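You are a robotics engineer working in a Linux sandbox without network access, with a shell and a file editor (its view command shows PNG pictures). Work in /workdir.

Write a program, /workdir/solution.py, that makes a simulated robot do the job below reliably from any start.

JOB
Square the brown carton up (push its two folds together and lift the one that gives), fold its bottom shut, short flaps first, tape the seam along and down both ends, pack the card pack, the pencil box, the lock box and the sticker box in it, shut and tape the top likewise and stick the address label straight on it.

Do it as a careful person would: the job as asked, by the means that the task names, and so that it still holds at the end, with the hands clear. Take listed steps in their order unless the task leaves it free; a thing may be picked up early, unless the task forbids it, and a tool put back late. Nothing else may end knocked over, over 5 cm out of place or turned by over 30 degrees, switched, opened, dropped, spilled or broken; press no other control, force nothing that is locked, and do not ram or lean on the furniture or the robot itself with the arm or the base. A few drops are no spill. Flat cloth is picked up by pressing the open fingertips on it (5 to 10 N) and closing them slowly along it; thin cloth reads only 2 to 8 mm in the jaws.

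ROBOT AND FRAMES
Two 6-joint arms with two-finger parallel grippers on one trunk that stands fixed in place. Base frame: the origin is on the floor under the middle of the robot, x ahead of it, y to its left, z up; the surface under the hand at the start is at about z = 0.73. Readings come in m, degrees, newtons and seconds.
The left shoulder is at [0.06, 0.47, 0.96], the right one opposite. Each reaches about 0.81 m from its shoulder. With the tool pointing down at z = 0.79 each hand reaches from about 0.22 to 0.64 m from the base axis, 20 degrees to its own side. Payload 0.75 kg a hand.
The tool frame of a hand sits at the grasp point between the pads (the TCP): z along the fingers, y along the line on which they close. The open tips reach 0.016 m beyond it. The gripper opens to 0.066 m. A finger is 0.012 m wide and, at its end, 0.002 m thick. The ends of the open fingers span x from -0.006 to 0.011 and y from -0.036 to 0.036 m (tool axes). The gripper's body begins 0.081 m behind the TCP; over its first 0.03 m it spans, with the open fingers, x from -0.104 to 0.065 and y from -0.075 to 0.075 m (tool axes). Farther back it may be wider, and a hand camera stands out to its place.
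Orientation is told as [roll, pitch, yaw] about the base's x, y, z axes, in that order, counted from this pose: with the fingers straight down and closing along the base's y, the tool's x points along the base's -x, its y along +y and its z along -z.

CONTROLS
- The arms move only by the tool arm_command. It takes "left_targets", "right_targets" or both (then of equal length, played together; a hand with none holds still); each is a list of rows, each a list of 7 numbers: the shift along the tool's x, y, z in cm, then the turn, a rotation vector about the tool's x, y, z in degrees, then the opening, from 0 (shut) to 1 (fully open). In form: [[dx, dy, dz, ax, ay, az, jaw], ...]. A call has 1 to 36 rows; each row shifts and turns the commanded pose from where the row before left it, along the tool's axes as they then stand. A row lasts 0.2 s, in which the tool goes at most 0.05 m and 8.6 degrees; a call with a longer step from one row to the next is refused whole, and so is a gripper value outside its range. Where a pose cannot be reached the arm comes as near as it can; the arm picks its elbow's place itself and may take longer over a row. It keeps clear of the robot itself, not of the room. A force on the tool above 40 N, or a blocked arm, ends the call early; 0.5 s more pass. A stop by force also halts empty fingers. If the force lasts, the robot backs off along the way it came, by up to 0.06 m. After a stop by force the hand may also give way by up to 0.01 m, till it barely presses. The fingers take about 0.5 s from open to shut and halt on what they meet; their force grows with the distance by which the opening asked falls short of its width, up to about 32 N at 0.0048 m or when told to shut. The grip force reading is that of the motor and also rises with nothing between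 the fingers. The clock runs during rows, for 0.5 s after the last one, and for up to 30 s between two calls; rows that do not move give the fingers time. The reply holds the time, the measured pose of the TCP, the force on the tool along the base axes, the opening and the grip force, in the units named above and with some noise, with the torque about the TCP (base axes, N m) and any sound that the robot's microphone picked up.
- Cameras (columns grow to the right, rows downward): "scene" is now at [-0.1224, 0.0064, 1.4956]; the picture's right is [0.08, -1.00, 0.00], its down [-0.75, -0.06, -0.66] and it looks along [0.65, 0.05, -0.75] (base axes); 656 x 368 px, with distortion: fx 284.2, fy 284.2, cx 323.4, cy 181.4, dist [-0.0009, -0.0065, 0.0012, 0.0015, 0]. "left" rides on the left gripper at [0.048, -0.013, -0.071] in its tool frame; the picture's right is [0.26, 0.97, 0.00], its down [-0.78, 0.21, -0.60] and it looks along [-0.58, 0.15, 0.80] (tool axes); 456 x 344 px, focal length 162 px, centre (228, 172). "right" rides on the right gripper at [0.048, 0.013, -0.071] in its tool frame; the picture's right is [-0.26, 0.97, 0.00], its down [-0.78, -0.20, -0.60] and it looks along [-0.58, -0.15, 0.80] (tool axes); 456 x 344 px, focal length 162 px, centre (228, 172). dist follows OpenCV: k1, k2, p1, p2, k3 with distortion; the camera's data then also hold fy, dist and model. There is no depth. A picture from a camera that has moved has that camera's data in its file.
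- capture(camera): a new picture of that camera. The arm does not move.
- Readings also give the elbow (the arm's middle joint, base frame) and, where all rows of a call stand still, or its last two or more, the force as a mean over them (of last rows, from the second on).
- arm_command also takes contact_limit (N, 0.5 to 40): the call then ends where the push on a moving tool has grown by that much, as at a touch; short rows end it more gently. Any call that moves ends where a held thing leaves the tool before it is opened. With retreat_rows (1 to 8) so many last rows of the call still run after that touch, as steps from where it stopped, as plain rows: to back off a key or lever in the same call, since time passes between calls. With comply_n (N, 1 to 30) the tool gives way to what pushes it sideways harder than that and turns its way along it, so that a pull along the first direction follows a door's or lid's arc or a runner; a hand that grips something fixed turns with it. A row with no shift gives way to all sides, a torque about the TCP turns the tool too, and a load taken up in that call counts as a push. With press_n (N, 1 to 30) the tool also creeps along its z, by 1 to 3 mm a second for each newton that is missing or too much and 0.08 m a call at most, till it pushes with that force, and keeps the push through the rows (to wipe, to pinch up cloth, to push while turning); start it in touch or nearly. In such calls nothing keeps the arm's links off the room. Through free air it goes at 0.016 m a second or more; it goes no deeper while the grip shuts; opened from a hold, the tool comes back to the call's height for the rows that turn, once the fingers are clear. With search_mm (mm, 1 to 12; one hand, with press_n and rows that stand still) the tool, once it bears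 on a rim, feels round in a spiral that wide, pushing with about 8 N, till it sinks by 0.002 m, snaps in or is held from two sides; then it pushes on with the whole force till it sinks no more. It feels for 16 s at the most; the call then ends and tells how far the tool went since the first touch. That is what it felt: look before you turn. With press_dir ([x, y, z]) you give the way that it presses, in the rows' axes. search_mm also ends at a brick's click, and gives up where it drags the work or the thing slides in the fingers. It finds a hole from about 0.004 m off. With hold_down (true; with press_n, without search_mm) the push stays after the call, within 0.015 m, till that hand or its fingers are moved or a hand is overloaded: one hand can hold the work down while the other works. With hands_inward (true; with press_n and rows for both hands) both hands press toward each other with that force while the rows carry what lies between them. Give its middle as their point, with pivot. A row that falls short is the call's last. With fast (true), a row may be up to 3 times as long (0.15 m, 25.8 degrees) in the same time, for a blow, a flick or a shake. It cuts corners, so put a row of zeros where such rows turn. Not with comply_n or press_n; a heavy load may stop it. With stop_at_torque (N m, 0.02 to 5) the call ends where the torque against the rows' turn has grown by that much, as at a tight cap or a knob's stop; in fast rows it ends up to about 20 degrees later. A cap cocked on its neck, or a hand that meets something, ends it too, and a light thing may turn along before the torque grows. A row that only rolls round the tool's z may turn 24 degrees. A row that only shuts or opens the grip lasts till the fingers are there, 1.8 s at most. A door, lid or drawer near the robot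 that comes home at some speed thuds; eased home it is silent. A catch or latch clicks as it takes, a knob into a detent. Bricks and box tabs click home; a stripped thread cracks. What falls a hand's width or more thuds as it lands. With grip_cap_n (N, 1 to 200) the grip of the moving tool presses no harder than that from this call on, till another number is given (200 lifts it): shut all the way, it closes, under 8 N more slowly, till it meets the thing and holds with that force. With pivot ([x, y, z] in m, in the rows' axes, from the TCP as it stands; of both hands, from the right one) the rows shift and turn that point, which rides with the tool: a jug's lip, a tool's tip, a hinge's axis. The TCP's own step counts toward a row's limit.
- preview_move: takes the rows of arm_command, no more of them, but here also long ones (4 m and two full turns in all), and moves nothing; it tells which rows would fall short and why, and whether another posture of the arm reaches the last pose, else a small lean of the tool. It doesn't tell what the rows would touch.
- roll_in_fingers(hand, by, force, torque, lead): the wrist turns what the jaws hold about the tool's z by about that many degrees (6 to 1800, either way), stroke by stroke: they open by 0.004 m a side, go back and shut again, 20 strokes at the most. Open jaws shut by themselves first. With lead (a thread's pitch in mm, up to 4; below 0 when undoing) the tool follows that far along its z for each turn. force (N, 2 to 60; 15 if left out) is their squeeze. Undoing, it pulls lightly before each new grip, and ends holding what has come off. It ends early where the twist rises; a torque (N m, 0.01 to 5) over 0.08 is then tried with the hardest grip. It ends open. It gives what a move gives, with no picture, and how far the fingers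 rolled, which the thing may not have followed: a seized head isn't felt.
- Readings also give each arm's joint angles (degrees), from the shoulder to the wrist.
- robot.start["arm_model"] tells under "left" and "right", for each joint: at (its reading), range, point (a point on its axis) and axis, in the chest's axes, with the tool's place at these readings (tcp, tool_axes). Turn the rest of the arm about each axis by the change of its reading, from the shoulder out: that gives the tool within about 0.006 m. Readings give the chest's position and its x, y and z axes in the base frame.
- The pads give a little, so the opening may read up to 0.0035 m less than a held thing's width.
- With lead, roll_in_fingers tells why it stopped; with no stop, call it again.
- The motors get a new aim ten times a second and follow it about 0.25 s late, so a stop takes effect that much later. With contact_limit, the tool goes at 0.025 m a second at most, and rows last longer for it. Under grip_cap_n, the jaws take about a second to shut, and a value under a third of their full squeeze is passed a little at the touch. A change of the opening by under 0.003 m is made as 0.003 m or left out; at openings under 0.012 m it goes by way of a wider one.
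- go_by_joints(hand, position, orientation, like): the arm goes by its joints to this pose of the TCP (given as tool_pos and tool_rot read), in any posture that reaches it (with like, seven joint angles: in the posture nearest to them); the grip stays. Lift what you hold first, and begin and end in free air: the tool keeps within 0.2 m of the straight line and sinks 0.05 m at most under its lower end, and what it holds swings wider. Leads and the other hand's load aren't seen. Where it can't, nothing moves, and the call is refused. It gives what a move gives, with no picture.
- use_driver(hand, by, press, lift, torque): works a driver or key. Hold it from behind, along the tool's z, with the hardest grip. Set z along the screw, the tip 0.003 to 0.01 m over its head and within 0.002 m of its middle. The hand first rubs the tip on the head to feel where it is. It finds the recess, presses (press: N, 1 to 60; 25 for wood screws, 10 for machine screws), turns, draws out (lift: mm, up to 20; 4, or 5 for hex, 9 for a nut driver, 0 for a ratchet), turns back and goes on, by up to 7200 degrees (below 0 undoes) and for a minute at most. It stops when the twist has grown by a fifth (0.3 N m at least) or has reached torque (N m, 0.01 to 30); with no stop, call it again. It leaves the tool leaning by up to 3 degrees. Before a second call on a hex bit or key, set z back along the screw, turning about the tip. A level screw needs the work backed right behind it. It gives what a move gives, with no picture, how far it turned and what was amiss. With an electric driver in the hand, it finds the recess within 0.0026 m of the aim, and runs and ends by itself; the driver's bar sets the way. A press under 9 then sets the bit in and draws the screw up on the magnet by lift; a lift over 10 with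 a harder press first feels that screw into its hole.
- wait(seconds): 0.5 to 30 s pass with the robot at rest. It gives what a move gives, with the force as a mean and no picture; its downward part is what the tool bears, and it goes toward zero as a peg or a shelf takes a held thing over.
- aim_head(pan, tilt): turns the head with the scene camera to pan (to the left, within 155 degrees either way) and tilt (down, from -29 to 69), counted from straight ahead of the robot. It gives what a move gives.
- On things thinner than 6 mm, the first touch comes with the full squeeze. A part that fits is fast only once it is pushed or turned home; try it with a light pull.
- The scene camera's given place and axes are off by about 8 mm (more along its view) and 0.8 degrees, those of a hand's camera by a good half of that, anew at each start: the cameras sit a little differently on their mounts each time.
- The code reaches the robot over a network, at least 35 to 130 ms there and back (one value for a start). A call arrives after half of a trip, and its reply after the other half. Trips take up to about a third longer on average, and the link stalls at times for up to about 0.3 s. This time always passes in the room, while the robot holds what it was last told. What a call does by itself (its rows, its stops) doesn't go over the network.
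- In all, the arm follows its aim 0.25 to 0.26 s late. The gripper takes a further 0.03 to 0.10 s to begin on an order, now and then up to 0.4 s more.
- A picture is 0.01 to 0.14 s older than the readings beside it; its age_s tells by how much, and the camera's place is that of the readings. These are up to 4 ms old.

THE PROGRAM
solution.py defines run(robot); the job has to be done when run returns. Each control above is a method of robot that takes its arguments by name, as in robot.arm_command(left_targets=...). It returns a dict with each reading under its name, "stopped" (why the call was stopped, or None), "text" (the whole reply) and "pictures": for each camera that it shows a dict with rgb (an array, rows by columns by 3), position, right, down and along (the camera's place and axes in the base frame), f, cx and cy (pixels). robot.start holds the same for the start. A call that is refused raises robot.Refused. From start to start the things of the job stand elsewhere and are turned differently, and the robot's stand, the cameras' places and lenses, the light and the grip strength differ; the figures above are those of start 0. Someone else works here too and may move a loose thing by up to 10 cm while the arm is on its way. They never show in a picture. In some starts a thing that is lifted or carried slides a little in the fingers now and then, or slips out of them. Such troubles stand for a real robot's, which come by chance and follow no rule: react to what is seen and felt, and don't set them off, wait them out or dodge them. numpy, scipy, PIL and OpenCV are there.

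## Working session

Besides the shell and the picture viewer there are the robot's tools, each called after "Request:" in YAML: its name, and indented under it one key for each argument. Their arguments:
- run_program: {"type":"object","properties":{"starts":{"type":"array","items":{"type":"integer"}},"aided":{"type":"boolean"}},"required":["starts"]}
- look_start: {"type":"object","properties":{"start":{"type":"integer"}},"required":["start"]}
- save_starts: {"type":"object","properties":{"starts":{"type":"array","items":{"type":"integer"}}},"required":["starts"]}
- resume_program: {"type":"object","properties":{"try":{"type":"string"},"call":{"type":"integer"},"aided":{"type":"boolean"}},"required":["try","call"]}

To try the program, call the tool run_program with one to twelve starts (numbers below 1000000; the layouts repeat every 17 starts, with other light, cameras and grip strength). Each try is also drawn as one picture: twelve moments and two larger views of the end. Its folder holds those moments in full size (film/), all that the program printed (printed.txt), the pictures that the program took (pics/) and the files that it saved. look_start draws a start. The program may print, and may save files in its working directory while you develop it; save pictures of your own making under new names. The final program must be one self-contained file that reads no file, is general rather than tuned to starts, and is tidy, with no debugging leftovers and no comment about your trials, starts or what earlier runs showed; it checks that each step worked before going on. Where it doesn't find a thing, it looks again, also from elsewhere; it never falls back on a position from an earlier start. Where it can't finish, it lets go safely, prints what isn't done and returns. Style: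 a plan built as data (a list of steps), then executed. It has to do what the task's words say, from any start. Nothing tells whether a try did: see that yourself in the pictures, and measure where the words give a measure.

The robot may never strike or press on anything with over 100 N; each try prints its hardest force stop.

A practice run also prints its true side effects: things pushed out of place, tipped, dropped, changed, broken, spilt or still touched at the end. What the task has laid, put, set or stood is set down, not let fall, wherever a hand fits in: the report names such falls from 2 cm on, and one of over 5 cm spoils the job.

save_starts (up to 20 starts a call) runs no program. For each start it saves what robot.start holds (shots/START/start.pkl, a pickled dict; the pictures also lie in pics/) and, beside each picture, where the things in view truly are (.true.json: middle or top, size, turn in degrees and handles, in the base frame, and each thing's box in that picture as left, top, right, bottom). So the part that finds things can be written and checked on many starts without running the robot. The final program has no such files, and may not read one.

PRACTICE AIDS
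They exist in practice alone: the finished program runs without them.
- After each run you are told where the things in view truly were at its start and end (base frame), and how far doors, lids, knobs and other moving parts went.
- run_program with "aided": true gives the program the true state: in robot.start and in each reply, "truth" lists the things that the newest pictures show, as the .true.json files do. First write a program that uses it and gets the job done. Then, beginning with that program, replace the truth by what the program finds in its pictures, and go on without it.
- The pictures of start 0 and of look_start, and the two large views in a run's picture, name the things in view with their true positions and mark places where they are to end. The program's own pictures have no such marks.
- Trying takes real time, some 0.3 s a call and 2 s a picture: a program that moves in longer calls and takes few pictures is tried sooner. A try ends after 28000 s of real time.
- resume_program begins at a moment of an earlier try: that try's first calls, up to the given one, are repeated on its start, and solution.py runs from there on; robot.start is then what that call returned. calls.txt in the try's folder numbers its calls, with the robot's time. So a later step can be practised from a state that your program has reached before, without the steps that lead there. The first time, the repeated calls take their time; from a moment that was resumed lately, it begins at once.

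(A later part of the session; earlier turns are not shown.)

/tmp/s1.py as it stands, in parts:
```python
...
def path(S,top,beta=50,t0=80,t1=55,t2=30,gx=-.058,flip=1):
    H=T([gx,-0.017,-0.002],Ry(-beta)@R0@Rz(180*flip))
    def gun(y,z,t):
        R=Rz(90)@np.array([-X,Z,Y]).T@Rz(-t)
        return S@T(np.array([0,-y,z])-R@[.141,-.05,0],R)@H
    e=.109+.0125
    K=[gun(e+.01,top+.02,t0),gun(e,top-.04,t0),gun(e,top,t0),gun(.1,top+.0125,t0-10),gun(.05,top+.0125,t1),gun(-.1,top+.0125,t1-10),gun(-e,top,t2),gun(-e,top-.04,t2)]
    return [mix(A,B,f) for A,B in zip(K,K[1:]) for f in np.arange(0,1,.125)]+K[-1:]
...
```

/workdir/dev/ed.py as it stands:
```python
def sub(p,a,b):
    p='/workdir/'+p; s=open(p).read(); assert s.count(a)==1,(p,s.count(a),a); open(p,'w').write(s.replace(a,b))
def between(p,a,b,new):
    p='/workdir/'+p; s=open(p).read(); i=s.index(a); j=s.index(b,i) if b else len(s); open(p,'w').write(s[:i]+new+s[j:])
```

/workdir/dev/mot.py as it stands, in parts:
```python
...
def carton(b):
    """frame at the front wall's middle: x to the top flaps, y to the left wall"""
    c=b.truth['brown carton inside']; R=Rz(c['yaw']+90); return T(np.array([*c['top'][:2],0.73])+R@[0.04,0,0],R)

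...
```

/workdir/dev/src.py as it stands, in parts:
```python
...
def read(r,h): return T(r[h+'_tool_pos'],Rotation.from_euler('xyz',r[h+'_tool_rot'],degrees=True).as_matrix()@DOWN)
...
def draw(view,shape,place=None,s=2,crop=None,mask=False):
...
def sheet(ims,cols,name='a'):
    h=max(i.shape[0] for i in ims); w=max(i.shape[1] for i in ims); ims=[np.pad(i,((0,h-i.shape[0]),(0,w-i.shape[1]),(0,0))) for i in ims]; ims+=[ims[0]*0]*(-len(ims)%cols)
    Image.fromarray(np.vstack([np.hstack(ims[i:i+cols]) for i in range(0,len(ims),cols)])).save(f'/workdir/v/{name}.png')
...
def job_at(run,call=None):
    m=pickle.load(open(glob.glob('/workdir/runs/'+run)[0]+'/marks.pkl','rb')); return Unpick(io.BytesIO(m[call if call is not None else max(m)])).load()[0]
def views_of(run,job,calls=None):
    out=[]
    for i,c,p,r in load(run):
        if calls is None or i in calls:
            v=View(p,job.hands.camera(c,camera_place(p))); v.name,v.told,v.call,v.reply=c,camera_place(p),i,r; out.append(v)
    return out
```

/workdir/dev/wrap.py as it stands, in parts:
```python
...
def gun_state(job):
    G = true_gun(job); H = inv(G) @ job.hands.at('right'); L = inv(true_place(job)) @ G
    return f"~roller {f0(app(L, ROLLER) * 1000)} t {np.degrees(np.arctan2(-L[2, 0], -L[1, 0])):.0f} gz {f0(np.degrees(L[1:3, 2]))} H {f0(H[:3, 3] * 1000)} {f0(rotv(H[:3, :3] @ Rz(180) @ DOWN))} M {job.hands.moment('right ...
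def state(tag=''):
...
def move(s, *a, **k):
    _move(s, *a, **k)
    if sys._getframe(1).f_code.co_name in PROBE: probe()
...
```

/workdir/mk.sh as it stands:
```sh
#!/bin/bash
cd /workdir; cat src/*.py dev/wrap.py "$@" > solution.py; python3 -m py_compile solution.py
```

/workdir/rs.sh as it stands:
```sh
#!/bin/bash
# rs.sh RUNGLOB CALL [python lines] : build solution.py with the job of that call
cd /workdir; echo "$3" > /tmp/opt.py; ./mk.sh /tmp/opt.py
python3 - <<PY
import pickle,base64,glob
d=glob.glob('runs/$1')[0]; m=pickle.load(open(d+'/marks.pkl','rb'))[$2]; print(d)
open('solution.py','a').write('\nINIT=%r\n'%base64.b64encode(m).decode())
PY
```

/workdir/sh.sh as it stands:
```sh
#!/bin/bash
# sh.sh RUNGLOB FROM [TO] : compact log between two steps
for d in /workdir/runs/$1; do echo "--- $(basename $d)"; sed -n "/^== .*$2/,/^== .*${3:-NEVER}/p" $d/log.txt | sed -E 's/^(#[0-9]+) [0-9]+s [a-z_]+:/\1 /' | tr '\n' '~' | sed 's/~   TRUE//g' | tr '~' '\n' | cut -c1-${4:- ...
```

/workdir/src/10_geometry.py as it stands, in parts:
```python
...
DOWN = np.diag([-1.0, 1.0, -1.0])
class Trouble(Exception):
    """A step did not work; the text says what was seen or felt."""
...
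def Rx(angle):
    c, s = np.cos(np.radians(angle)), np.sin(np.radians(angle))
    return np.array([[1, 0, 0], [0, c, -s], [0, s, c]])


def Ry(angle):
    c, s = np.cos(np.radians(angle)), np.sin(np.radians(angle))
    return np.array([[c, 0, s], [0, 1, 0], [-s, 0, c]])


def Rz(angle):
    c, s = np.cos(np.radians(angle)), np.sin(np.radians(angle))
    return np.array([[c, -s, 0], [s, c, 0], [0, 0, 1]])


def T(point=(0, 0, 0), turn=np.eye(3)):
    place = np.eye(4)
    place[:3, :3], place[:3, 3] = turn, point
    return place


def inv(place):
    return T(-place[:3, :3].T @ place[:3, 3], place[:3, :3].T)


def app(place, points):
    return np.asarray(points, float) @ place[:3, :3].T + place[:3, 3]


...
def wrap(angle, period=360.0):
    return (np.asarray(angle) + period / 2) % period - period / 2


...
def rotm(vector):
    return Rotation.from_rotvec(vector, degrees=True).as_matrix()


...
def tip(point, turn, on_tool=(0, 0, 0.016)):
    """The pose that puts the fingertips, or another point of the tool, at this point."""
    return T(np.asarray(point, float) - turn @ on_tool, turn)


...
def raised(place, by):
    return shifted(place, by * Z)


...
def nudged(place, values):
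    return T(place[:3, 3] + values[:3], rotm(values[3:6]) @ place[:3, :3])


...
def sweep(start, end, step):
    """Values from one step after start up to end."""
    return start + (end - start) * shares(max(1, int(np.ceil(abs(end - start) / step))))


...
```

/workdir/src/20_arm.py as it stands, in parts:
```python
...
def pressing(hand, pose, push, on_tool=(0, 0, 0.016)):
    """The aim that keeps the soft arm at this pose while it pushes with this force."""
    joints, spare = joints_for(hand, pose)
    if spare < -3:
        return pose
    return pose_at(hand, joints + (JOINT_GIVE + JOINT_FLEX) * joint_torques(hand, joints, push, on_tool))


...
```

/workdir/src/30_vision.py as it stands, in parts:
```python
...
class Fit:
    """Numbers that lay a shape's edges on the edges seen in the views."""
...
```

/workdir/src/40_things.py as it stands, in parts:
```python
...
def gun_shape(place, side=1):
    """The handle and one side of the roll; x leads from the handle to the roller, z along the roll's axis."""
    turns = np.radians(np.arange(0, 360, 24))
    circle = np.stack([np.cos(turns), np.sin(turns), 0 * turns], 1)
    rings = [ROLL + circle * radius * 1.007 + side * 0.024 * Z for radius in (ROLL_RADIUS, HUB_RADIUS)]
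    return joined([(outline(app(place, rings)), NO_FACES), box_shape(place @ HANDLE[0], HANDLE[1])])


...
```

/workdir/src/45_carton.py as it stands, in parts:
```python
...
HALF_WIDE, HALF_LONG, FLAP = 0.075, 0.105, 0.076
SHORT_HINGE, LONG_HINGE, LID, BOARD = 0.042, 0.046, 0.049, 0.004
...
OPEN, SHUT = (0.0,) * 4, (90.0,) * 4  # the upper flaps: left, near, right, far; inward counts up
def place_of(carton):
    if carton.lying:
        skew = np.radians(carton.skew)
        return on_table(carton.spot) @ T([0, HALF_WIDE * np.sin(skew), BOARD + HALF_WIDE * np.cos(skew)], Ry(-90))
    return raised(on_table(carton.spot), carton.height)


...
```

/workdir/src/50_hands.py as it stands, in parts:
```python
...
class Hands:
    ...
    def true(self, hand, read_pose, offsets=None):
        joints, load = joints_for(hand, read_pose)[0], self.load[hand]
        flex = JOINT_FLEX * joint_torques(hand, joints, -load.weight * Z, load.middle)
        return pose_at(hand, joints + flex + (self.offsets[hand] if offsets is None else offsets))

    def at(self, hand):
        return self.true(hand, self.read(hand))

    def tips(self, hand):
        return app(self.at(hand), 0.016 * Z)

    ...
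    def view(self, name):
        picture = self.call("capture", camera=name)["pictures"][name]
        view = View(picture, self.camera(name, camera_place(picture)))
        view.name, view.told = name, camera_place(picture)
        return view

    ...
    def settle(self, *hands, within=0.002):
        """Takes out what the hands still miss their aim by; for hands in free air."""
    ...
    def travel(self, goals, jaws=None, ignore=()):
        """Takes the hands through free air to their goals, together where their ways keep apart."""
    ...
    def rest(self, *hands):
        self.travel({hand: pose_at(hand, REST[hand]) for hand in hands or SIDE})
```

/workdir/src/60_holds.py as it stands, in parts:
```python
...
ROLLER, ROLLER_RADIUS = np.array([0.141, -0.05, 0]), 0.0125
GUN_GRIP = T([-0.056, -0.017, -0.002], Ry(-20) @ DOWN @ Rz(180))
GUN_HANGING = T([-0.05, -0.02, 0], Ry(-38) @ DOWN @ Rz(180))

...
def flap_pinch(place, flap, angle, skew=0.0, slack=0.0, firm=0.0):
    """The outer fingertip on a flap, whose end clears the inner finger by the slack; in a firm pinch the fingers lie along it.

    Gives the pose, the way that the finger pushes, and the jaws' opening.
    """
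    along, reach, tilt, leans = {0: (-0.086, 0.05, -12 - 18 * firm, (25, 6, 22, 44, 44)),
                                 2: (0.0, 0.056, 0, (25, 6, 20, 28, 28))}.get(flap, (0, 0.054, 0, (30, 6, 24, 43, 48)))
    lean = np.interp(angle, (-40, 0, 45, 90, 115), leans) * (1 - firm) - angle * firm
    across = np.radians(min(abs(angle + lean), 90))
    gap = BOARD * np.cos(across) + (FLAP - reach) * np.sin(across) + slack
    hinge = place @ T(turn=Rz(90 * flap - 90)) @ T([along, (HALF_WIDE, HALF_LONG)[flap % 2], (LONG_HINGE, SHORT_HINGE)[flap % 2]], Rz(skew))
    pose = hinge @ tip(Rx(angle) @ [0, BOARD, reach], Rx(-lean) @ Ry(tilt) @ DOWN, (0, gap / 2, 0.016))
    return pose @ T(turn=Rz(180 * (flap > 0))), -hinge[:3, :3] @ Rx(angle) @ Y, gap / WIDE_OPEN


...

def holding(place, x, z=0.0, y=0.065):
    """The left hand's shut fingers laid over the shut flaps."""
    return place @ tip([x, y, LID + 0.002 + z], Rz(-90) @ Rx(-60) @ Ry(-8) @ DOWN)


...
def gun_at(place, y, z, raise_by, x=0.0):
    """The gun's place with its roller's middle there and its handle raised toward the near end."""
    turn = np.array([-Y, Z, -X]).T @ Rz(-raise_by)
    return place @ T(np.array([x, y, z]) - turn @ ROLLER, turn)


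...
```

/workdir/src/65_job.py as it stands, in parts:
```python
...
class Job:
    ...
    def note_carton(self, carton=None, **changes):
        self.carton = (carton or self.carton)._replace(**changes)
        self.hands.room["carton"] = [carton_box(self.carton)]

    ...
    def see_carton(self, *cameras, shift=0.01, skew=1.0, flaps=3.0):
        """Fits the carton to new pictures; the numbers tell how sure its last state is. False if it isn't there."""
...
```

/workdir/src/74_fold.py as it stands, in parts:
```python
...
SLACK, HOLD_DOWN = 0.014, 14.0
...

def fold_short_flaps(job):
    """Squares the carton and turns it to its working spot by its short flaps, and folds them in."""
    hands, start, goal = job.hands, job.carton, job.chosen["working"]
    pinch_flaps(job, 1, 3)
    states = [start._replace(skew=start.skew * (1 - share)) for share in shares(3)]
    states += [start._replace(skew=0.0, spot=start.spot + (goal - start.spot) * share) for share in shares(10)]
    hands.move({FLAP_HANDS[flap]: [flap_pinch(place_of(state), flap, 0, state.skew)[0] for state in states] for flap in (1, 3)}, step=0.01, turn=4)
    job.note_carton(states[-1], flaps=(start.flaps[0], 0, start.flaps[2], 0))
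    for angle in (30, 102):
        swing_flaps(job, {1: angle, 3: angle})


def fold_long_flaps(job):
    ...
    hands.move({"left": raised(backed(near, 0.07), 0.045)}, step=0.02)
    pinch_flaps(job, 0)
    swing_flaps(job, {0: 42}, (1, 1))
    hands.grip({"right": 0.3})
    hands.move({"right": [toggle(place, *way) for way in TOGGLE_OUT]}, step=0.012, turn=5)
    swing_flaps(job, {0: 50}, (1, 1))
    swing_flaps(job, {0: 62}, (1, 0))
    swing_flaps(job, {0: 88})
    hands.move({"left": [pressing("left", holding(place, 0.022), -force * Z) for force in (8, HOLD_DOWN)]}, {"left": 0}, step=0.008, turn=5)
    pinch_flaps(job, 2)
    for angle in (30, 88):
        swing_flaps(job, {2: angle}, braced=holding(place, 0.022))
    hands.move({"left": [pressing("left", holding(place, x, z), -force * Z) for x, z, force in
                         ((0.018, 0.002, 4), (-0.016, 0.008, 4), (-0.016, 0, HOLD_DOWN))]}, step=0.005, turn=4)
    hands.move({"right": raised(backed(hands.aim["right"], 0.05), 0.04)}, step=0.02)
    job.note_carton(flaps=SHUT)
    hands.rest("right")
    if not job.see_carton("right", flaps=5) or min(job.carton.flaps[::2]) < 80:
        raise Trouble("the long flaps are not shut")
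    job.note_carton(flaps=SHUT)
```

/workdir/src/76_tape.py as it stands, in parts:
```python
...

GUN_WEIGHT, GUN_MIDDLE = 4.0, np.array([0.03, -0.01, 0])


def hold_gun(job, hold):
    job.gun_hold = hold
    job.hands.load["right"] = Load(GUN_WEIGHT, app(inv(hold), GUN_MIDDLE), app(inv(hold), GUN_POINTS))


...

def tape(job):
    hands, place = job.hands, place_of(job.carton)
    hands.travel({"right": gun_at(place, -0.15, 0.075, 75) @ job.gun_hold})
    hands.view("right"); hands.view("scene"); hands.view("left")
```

View /workdir/v/a.png

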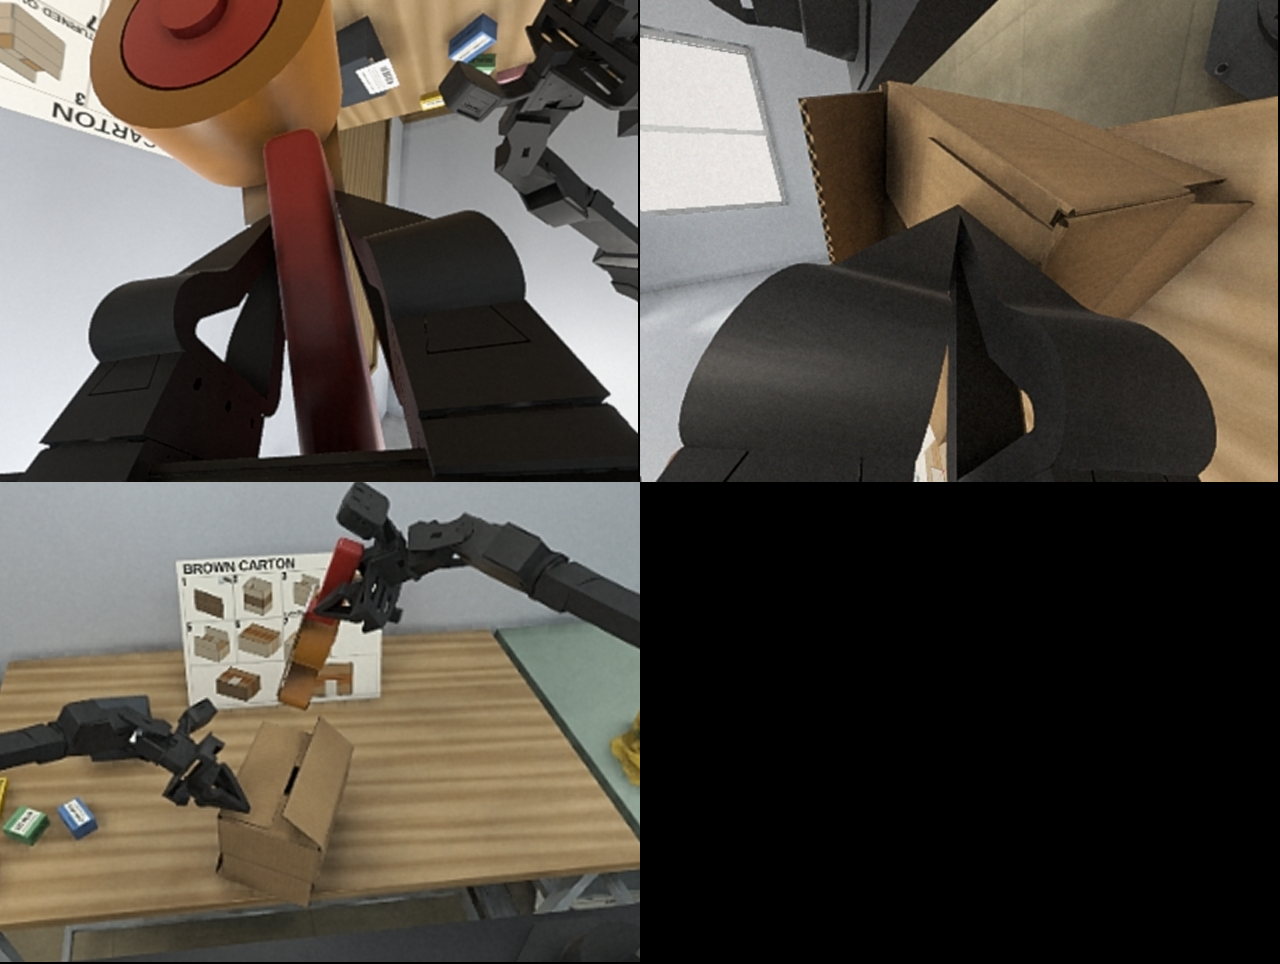

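```bash
cd /workdir; cat > /tmp/a.py <<'E'
import sys; sys.path.insert(0,'/workdir/dev')
from src import *
job=job_at('085*',170); V=views_of('085*',job,[15,16,17,45,46,47,48,49,50]); print([(v.call,v.name) for v in V])
V=[v for v in V if v.call>=47][:3]; at=job.hands.true('right',read(V[0].reply,'right'))
hold=lambda v:T(v[:3],Ry(v[3])@rotm([v[4],0,v[5]])@DOWN@Rz(180))
for use in ([0],[0,1]):
  for g in (-38,-45,-52):
    f=Fit([V[k] for k in use],lambda v:gun_shape(at@inv(hold(v))),[-.055,-.018,-.004,g,0,0],[.006,.002,.006,8,2,2])
    print(use,f.values*[1e3,1e3,1e3,1,1,1],round(f.score,2),f.seen,f.doubt*[1e3,1e3,1e3,1,1,1],app(inv(hold(f.values)),ROLLER)*1000)
print(app(inv(hold(np.array([-.056,-.018,-.007,-51,1,-1]))),ROLLER)*1000)
sheet([draw(V[0],gun_shape(at@inv(hold(f.values))),s=1.4),draw(V[1],gun_shape(at@inv(hold(f.values))),s=3,crop=(290,20,450,170))],2)
E
python3 /tmp/a.py
```

```text
[(45, 'scene'), (47, 'right'), (48, 'scene'), (49, 'left'), (50, 'scene')]
[0] [-63.154 -19.736  -6.337 -50.392  -1.101  -1.479] 0.63 23 [1.635 0.402 1.581 0.872 0.769 0.278] [135.735  23.818 153.766]
[0] [-63.073 -19.721  -6.503 -50.578  -1.206  -1.454] 0.67 22 [1.643 0.403 1.577 0.86  0.756 0.274] [135.299  23.618 154.083]
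[0] [-62.937 -19.708  -6.714 -50.766  -1.284  -1.428] 0.67 22 [1.668 0.403 1.589 0.858 0.746 0.273] [134.859  23.488 154.319]
[0, 1] [-62.003 -19.361  -6.3   -48.561   0.606  -1.982] 0.54 38 [1.295 0.353 1.419 0.882 0.599 0.3  ] [140.078  27.376 147.706]
[0, 1] [-61.612 -19.276  -6.85  -48.906   0.584  -1.959] 0.55 37 [1.321 0.355 1.429 0.886 0.6   0.3  ] [139.335  27.485 147.895]
[0, 1] [-61.441 -19.194  -7.469 -49.4     0.427  -1.754] 0.54 37 [1.303 0.359 1.378 0.842 0.584 0.304] [138.311  27.695 148.628]
[129.978  32.327 148.131]
```

View /workdir/v/a.png

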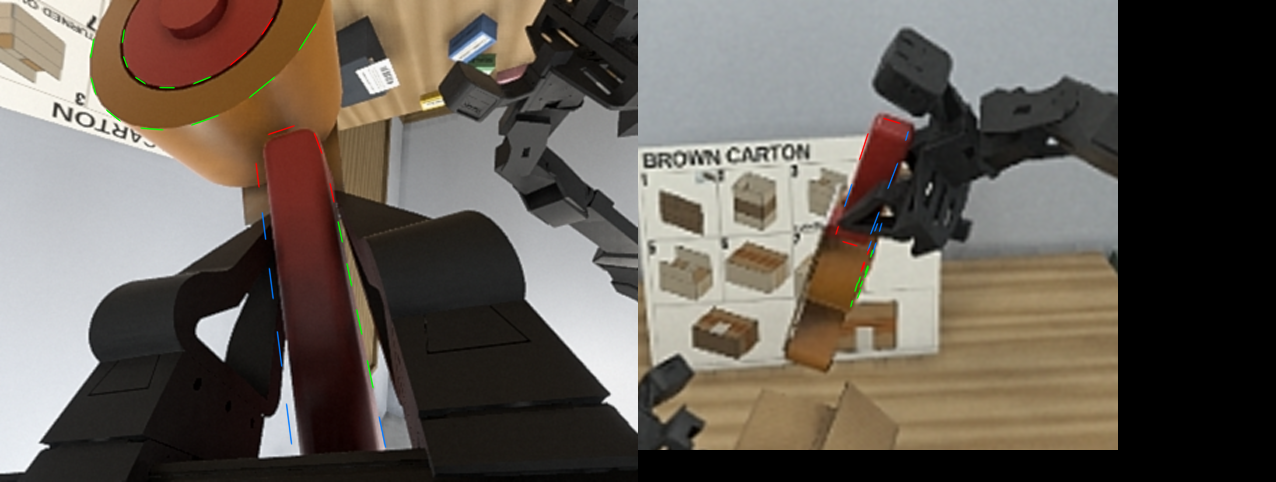

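```bash
cd /workdir; python3 - <<'E'
exec(open('/workdir/dev/ed.py').read())
between('src/74_fold.py','    hands.move({"left": [pressing("left", holding(place, x, z), -force * Z) for x, z, force in','\n\n\n','''    hands.move({"right": pressing("right", straddling(place), -11 * Z)}, {"right": 0.62}, step=0.008, turn=4)
    hold_down(job, -0.016)
    hands.move({"right": [straddling(place), raised(straddling(place), 0.06)]}, step=0.015)
    hands.rest("right")
    job.note_carton(flaps=(88, 90, 72, 90))
    if not job.see_carton("right", flaps=(3, 1, 16, 1)) or min(job.carton.flaps[::2]) < 80:
        raise Trouble("the long flaps are not shut")
    job.note_carton(flaps=SHUT)''')
sub('src/74_fold.py','def fold_short_flaps','''def hold_down(job, x):
    """Moves the left hand's fingers over to this place on the shut flaps, and presses there."""
    hands, place = job.hands, place_of(job.carton)
    here = app(inv(place), hands.tips("left"))[0]
    hands.move({"left": [holding(place, here), holding(place, here, 0.024), holding(place, x, 0.024), holding(place, x)]}, step=0.012)
    hands.move({"left": pressing("left", holding(place, x), -HOLD_DOWN * Z)}, step=0.01)


def fold_short_flaps''')
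sub('src/74_fold.py','holding(place, 0.022), -force','holding(place, 0.03), -force')
sub('src/74_fold.py','braced=holding(place, 0.022)','braced=holding(place, 0.03)')
sub('src/60_holds.py','2: (0.0, 0.056','2: (-0.012, 0.056')
sub('src/60_holds.py','def holding(place, x, z=0.0, y=0.065):','''def straddling(place):
    """The right hand's open fingers, one on each long flap."""
    return place @ tip([0, -0.012, LID], Rz(-90) @ DOWN)


def holding(place, x, z=0.0, y=0.06):''')
sub('src/60_holds.py','Rx(-60) @ Ry(-8)','Rx(-60) @ Ry(-12)')
sub('src/60_holds.py','T([-0.056, -0.017, -0.002], Ry(-20)','T([-0.046, -0.017, -0.002], Ry(-20)')
sub('src/60_holds.py','GUN_HANGING = T([-0.05, -0.02, 0]','GUN_HANGING = T([-0.046, -0.018, -0.003]')
between('src/76_tape.py','def tape(job)',None,'''def see_gun_in_hand(job):
    hands = job.hands
    views = [hands.view(name) for name in ("right", "scene")]
    hold = lambda values: nudged(job.gun_hold, values)
    fit = Fit(views, lambda values: gun_shape(hands.at("right") @ inv(hold(values))), np.zeros(6), [0.005, 0.001, 0.005, 2, 8, 2])
    if fit.score < 0.35:
        raise Trouble("the tape gun does not sit in the hand as it should")
    hold_gun(job, hold(fit.values))


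def stroke(along):
    """The roller's place (y, z), the surface's normal and the gun's raise at a distance along the tape; 0 is the middle of the seam."""
    edge, corner = HALF_LONG + BOARD, ROLLER_RADIUS * np.pi / 2
    turn = np.sign(along) * np.clip((abs(along) - edge) / corner, 0, 1) * np.pi / 2
    normal = np.array([0, np.sin(turn), np.cos(turn)])
    point = np.array([0, np.clip(along, -edge, edge), LID - max(0, abs(along) - edge - corner)]) + ROLLER_RADIUS * normal
    return point, normal, np.interp(along, (-0.17, -0.13, -0.1, 0.04, 0.11, 0.13), (80, 72, 56, 54, 32, 28))


def rolling(job, along, force, off=0.0, extra=0.0):
    """The aim that presses the roller on this point of the stroke, and the moment that the wrist then feels."""
    place = place_of(job.carton)
    point, normal, raise_by = stroke(along)
    gun = gun_at(place, *(point + off * normal)[1:], raise_by + extra)
    pose, push, axis = gun @ job.gun_hold, -force * place[:3, :3] @ normal, place[:3, 0]
    moment = (np.cross(app(gun, ROLLER) - pose[:3, 3], -push) + np.cross(app(gun, GUN_MIDDLE) - pose[:3, 3], -GUN_WEIGHT * Z)) @ axis
    pose = T(pose[:3, 3], rotm(-axis * GRIP_GIVE * (moment - np.clip(moment, -0.3, 0.3))) @ pose[:3, :3])
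    return pressing("right", pose, push, app(inv(job.gun_hold), ROLLER)), moment


def tape(job):
    hands = job.hands
    start = rolling(job, -0.18, 0, 0.02)[0]
    hands.travel({"right": raised(start, 0.09)})
    see_gun_in_hand(job)
    start = rolling(job, -0.18, 0, 0.02)[0]
    hands.move({"right": [raised(start, 0.09), start]}, step=0.02)
    hands.settle("right")
    for force in (0, 3, 6):
        hands.move({"right": rolling(job, -0.18, force)[0]}, step=0.006)
    at = -0.18
    for to in (-0.155, -0.13, -0.1, -0.05, 0.015, 0.06, 0.105, 0.13, 0.155, 0.18):
        print("to", to, "M", round(rolling(job, to, 6.5)[1], 2))
        hands.move({"right": [rolling(job, along, 6.5)[0] for along in sweep(at, to, 0.005)]}, step=0.006, turn=3)
        at = to
        if to == 0.015:
            hold_down(job, 0.052)
    for extra in (8, 16):
        hands.move({"right": rolling(job, at, 5, extra=extra)[0]}, step=0.008, turn=3)
    hands.move({"right": [rolling(job, at, 0, 0.025, 16)[0], raised(rolling(job, at, 0, 0.025, 25)[0], 0.1)]}, step=0.012)
    hands.move({"left": holding(place_of(job.carton), 0.06, 0.06)})
    hands.travel({"right": raised(start, 0.12)})
    hands.view("scene")


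''')
sub('src/76_tape.py','np.array([0.03, -0.01, 0])\n','np.array([0.03, -0.01, 0])\nGRIP_GIVE = 11.0  # degrees per N m by which the gun turns in the fingers\n')
sub('dev/wrap.py','f"~roller','f"|roller')
E
./rs.sh 083_start14 125 "PROBE={'fold_long_flaps','hold_down','tape'}; once('square','stand','fold','take','tape')"
```

```text
runs/083_start14
```

Request:
resume_program:
  try: "083_start14"
  call: 125
  aided: true

```text
start 14: the program ran to its end; ended at 274 s after 36 calls; force stops 0; side effects: parcel back bottom is still touched; picture: runs/086_start14/film.png
truly, at the start (base frame, m): card pack middle [0.382, 0.125, 0.742], turned -87.0 degrees; brown carton inside top [0.447, -0.075, 0.808], turned -90.0 degrees; pencil box middle [0.55, 0.074, 0.739], turned -6.0 degrees; lock box middle [0.482, 0.229, 0.746], turned 33.0 degrees; sticker box middle [0.477, 0.318, 0.744], turned -27.0 degrees; address label middle [0.63, 0.16, 0.806], turned -90.0 degrees; brown carton front bottom flap middle [0.403, -0.075, 0.732], turned to 0.0 degrees (shut 90.0, open 0.0); brown carton left bottom flap middle [0.407, -0.045, 0.738], turned to 0.0 degrees (shut 90.0, open 0.0); brown carton back bottom flap middle [0.403, -0.225, 0.741], turned to 0.0 degrees (shut 90.0, open 0.0); brown carton left wall middle [0.487, -0.045, 0.738], turned to 2.0 degrees (shut 90.0, open 0.0); brown carton back wall middle [0.487, -0.225, 0.741], turned to 178.0 degrees (shut 90.0, open 0.0); brown carton left top flap middle [0.567, -0.045, 0.738], turned to 0.0 degrees (shut 90.0, open 0.0); brown carton front top flap middle [0.571, -0.075, 0.732], turned to 0.0 degrees (shut 90.0, open 0.0); brown carton back top flap middle [0.571, -0.225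, 0.741], turned to 0.0 degrees (shut 90.0, open 0.0)
truly, at the end (base frame, m): brown carton middle [0.382, -0.201, 0.853], turned -18.0 degrees; card pack middle [0.388, 0.396, 0.742], turned -179.0 degrees; brown carton inside top [0.405, -0.128, 0.892], turned -18.0 degrees; pencil box middle [0.546, 0.396, 0.739], turned -179.0 degrees; lock box middle [0.482, 0.229, 0.746], turned 33.0 degrees; sticker box middle [0.477, 0.318, 0.744], turned -27.0 degrees; brown carton left bottom flap middle [0.342, -0.109, 0.893], turned to 90.0 degrees (shut 90.0, open 0.0); brown carton back bottom flap middle [0.423, -0.093, 0.897], turned to 90.3 degrees (shut 90.0, open 0.0); brown carton left wall middle [0.307, -0.096, 0.851], turned to 87.5 degrees (shut 90.0, open 0.0); brown carton back wall middle [0.435, -0.057, 0.852], turned to 92.5 degrees (shut 90.0, open 0.0); brown carton front bottom flap middle [0.39, -0.172, 0.921], turned to 52.2 degrees (shut 90.0, open 0.0); brown carton left top flap middle [0.307, -0.097, 0.771], turned to -0.6 degrees (shut 90.0, open 0.0); brown carton right bottom flap middle [0.474, -0.149, 0.895], turned to 90.0 degrees (shut 90.0, open 0.0); brown carton back top flap middle [0.434, -0.064, 0.769], turned to 9.9 degrees (shut 90.0, open 0.0); brown carton right wall middle [0.51, -0.162, 0.853], turned to 87.5 degrees (shut 90.0, open 0.0); brown carton front top flap middle [0.383, -0.2, 0.769], turned to 3.2 degrees (shut 90.0, open 0.0)
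truly, parts that move: brown carton front bottom flap turns from 90 (shut) to 0 (open) degrees: 0 at the start, -0.3 to 90.3 on the way, 52.2 at the end; brown carton left bottom flap turns from 90 (shut) to 0 (open) degrees: 0 at the start, 0 to 111.2 on the way, 90 at the end; brown carton back bottom flap turns from 90 (shut) to 0 (open) degrees: 0 at the start, -1.8 to 90.3 on the way, 90.3 at the end; brown carton left wall turns from 90 (shut) to 0 (open) degrees: 2 at the start, 2 to 88.1 on the way, 87.5 at the end; brown carton back wall turns from 90 (shut) to 0 (open) degrees: 178 at the start, 91.9 to 178 on the way, 92.5 at the end; brown carton left top flap turns from 90 (shut) to 0 (open) degrees: 0 at the start, -0.6 to 0 on the way, -0.6 at the end; brown carton front top flap turns from 90 (shut) to 0 (open) degrees: 0 at the start, -1.1 to 6.2 on the way, 3.2 at the end; brown carton back top flap turns from 90 (shut) to 0 (open) degrees: 0 at the start, -2.2 to 14.3 on the way, 9.9 at the end
```

```bash
cd /workdir; ./sh.sh '086*' "long flaps" NEVER 230| tail -n +15
```

```text
#142 swing_flaps l 345,-29,925 e 8,-3,17 F 3,-0,13 g 37.8 | 
#143 move l 359,-32,907 e -7,-16,37 F -1,-2,24 g 0.0 |   BBF=90 LBF=90 LW=87 RBF=90 at 394,-114,851 yaw 59
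#145 travel r 364,-173,1023 e 0,0,-2 F 5,5,2 g 46.0 | 
#146 move r 367,-170,971 e 2,-0,0 F 1,0,3 g 46.0 | 
#147 grip r 365,-173,967 e -1,-3,-3 F -2,-3,5 g 5.9 | 
#148 swing_flaps r 386,-142,962 e -0,-6,-3 F -2,-4,3 g 33.0 | l 362,-29,907 e 5,-6,36 F -7,12,24 g 0.0 | 
#149 swing_flaps r 401,-119,922 e 2,2,12 F -5,-3,16 g 35.2 | l 364,-26,907 e -1,-9,37 F -6,10,26 g 0.0 | 
#150 move r 408,-108,916 e 3,3,19 F -6,-7,16 g 40.9 |   BBF=90 BTF=5 FBF=90 LBF=90 LW=87 RBF=90 at 399,-108,851 yaw 59
#152 move l 361,-54,906 e 14,12,-5 F 1,11,4 g 0.0 |   BBF=90 BTF=14 FBF=90 LBF=90 LW=87 RBF=90 at 412,-123,850 yaw 72
#154 move l 361,-54,906 e 20,-0,38 F 3,9,24 g 0.0 |   BBF=90 BTF=14 FBF=90 LBF=90 LW=87 RBF=90 at 412,-123,850 yaw 72
#156 move r 411,-108,972 e 1,-1,-5 F 1,1,-3 g 41.1 |   BBF=90 BTF=10 FBF=52 FTF=3 LBF=90 LW=87 RBF=90 at 410,-129,851 yaw 72
#158 travel r 349,-360,994 e 2,0,1 F 5,2,1 g 41.1 | 
Trouble the long flaps are not shut  BBF=90 BTF=10 FBF=52 FTF=3 LBF=90 LW=88 RBF=90 at 408,-129,852 yaw 72
real 126
```

```bash
cd /workdir && ls && wc -l src/*.py && cat go.sh rs.sh sh.sh lg.sh && cat dev/wrap.py
```

```text
__pycache__
dev
go.sh
last.sh
lg.sh
mk.sh
pics
rs.sh
runs
sh.sh
shots
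show.py
solution.py
src
start0
tools_m.py
v
  137 src/10_geometry.py
   90 src/20_arm.py
  234 src/30_vision.py
  258 src/40_things.py
   45 src/45_carton.py
  257 src/50_hands.py
   49 src/55_survey.py
   91 src/60_holds.py
   69 src/62_sketches.py
  109 src/65_job.py
  135 src/70_boxes.py
  107 src/72_erect.py
   90 src/74_fold.py
   89 src/76_tape.py
   37 src/90_plan.py
 1797 total
#!/bin/bash
cd /workdir; echo "$1" > /tmp/opt.py; ./mk.sh /tmp/opt.py
#!/bin/bash
# rs.sh RUNGLOB CALL [python lines] : build solution.py with the job of that call
cd /workdir; echo "$3" > /tmp/opt.py; ./mk.sh /tmp/opt.py
python3 - <<PY
import pickle,base64,glob
d=glob.glob('runs/$1')[0]; m=pickle.load(open(d+'/marks.pkl','rb'))[$2]; print(d)
open('solution.py','a').write('\nINIT=%r\n'%base64.b64encode(m).decode())
PY
#!/bin/bash
# sh.sh RUNGLOB FROM [TO] : compact log between two steps
for d in /workdir/runs/$1; do echo "--- $(basename $d)"; sed -n "/^== .*$2/,/^== .*${3:-NEVER}/p" $d/log.txt | sed -E 's/^(#[0-9]+) [0-9]+s [a-z_]+:/\1 /' | tr '\n' '~' | sed 's/~   TRUE//g' | tr '~' '\n' | cut -c1-${4:-175}; done
#!/bin/bash
# lg.sh RUNGLOB [grep pattern]
for d in /workdir/runs/$1; do echo "--- $(basename $d)"; grep -E "${2:-.}" $d/log.txt | cut -c1-${3:-170}; done


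# ======================= dev only
import pickle, time, base64, sys, traceback
np.set_printoptions(precision=3, suppress=True, linewidth=190)
class Log:
    def __init__(s, robot):
        s.robot = robot; s.Refused = robot.Refused; s.start = robot.start; s.t0 = time.time(); s.n = 0; s.truth = {}; s.fresh = {}
        s.items = [('start', {}, s.strip(robot.start))]; s.marks = {}
    def strip(s, r):
        if 'truth' in r: s.fresh = {t['name']: t for t in r['truth']}; s.truth.update(s.fresh)
        r = dict(r); r['pictures'] = {c: {k: v for k, v in p.items() if k != 'rgb'} for c, p in r.get('pictures', {}).items()}
        return r
    def __getattr__(s, n):
        def f(**k):
            r = getattr(s.robot, n)(**k); s.n += 1; s.items.append((n, k, s.strip(r)))
            if r.get('stopped'): print('   STOP', r['stopped'][:110])
            for key in r:
                if 'out of reach' in key: print('   SHORT', key[:12], str(r[key])[:150])
            return r
        return f
f0 = lambda v: ','.join(f'{x:.0f}' for x in v)
_play = Hands.play
def play(s, paths, jaws=None, **o):
    n = len(s.heard); ok = _play(s, paths, jaws, **o); fr = sys._getframe(1)
    while fr.f_code.co_name in ('move', 'grip', 'settle', 'travel', 'rest', '<lambda>', '<dictcomp>'): last = fr.f_code.co_name; fr = fr.f_back
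    print(f"#{LOG.n} {s.reading['t']:.0f}s {fr.f_code.co_name}:{sys._getframe(1).f_code.co_name}", *(f"{h[0]} {f0(s.at(h)[:3,3]*1000)} e {f0((s.at(h)-s.aim[h])[:3,3]*1000)} F {f0(s.reading[h+'_ft_force'])} g {s.gap(h)*1000:.1f} |" for h in paths), s.heard[n:].strip())
    if sys._getframe(1).f_code.co_name in PROBE: probe()
    LOG.items.append(('joints', {}, {h: (sys._getframe(1).f_code.co_name, joints_for(h, s.sent[h])[0], joints_for(h, s.read(h))[0], joints_for(h, s.aim[h])[0] - s.offsets[h], s.heading[h].copy(), s.trim[h].copy()) for h in paths} | {'pictures': {}}))
    return ok
Hands.play = play
def mark(job, step=None):
    h = job.hands; r = h.robot; h.robot = None
    f = io.BytesIO(); Pick(f).dump((job, step, LOG.n, LOG.truth)); LOG.marks[LOG.n] = f.getvalue(); h.robot = r
import io
class Pick(pickle.Pickler):
    def persistent_id(s, o): return o.__name__ if isinstance(o, type) and globals().get(o.__name__) is o else None
class Unpick(pickle.Unpickler):
    def persistent_load(s, n): return globals()[n]
JOB = [None]
def true_gun(job):
    from scipy.optimize import least_squares
    g = LOG.fresh['red tape gun']; d = np.subtract(g['handles'][0], g['centre']); guess = (job.hands.at('right') @ inv(job.gun_hold))[:3, :3]
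    def res(v):
        R = rotm(v) @ guess
        return np.r_[(R @ [-.0937, -.017, 0] - d) * 1000, wrap(np.degrees(np.arctan2(R[1, 0], R[0, 0])) - g['yaw']) * np.hypot(R[0, 0], R[1, 0]) * 2, (np.degrees(np.arccos(R[2, 2])) - g['tilt']) * 2, v * .05]
    return T(g['centre'], rotm(least_squares(res, np.zeros(3)).x) @ guess)
def true_place(job):
    g = lambda n: np.array(LOG.truth['brown carton ' + n]['centre']); own = place_of(job.carton); c = LOG.fresh.get('brown carton inside') or LOG.truth['brown carton inside']
    yaw = job.carton.spot[2] + wrap(c['yaw'] + 90 - job.carton.spot[2], 180)
    return T([*c['top'][:2], own[2, 3]], Rz(yaw))
def gun_state(job):
    G = true_gun(job); H = inv(G) @ job.hands.at('right'); L = inv(true_place(job)) @ G
    return f"|roller {f0(app(L, ROLLER) * 1000)} t {np.degrees(np.arctan2(-L[2, 0], -L[1, 0])):.0f} gz {f0(np.degrees(L[1:3, 2]))} H {f0(H[:3, 3] * 1000)} {f0(rotv(H[:3, :3] @ Rz(180) @ DOWN))} M {job.hands.moment('right') @ place_of(job.carton)[:3, 0]:.2f}"
def state(tag=''):
    o = []
    for n, t in LOG.fresh.items():
        if 'now' in t:
            if 'flap' in n and abs(t['now']) < 1.5 or ('back wall' in n or 'right wall' in n) and 'brown carton left wall' in LOG.fresh: continue
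            o.append(''.join(w[0] for w in n.split()[2:]).upper() + f"={t['now']:.0f}")
    g = lambda n: np.array(LOG.fresh['brown carton ' + n]['centre'])
    for a, b, turn in (('left wall', 'right wall', -90), ('left top flap', 'right top flap', -90), ('left bottom flap', 'right bottom flap', -90)):
        if all('brown carton ' + n in LOG.fresh for n in (a, b)):
            d = g(a) - g(b); o.append(f"at {f0((g(a)+g(b))*500)} yaw {wrap(np.degrees(np.arctan2(d[1],d[0]))+turn-45,180)+45:.0f}"); break
    if JOB[0] and JOB[0].hands.load['right'].weight > 2 and 'red tape gun' in LOG.fresh: o.append(gun_state(JOB[0]))
    print('   TRUE', tag, ' '.join(sorted(o)))
PROBE = set(); STOP = None; INIT = None
def probe(tag=''):
    LOG.capture(camera='scene'); state(tag)
_move = Hands.move
def move(s, *a, **k):
    _move(s, *a, **k)
    if sys._getframe(1).f_code.co_name in PROBE: probe()
Hands.move = move
class Halt(Exception): pass
def traced(k, step):
    def action(job):
        mark(job, k); JOB[0] = job
        if STOP and step.name.startswith(STOP): raise Halt()
        print(f'== {LOG.n} [{k}] {step.name}'); step.action(job)
        if k == 1: print('   chosen', {n: v.round(3).tolist() for n, v in job.chosen.items()})
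        if job.carton: probe(); c = job.carton; print('   OWN at', f0(np.array(c.spot) * [1000, 1000, 1]), 'skew', round(c.skew), 'flaps', f0(c.flaps))
    return step._replace(action=action)
PLAN = [traced(k, step) for k, step in enumerate(PLAN)]
_run = run
def resumed(robot):
    job, step, LOG.n, LOG.truth = Unpick(io.BytesIO(base64.b64decode(INIT))).load(); job.hands.robot = robot; JOB[0] = job
    if 'body' in globals(): body(job)
    else: carry_out(job, step)
def run(robot):
    global LOG
    LOG = Log(robot); out = sys.stdout; sys.stdout = open('log.txt', 'w', buffering=1)
    try: (resumed if INIT else _run)(LOG)
    except Halt: pass
    except Exception: traceback.print_exc(file=sys.stdout)
    finally:
        pickle.dump(LOG.items, open('log.pkl', 'wb')); pickle.dump(LOG.marks, open('marks.pkl', 'wb')); print('real', round(time.time() - LOG.t0)); sys.stdout.close(); sys.stdout = out
def once(*names):
    """dev: no second try of these steps"""
    def guard(step):
        def action(job):
            try: step.action(job)
            except Trouble as t: print('Trouble', t); probe(); raise Halt()
        return step._replace(action=action)
    PLAN[:] = [guard(s) if any(s.name.startswith(n) for n in names) else s for s in PLAN]
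```

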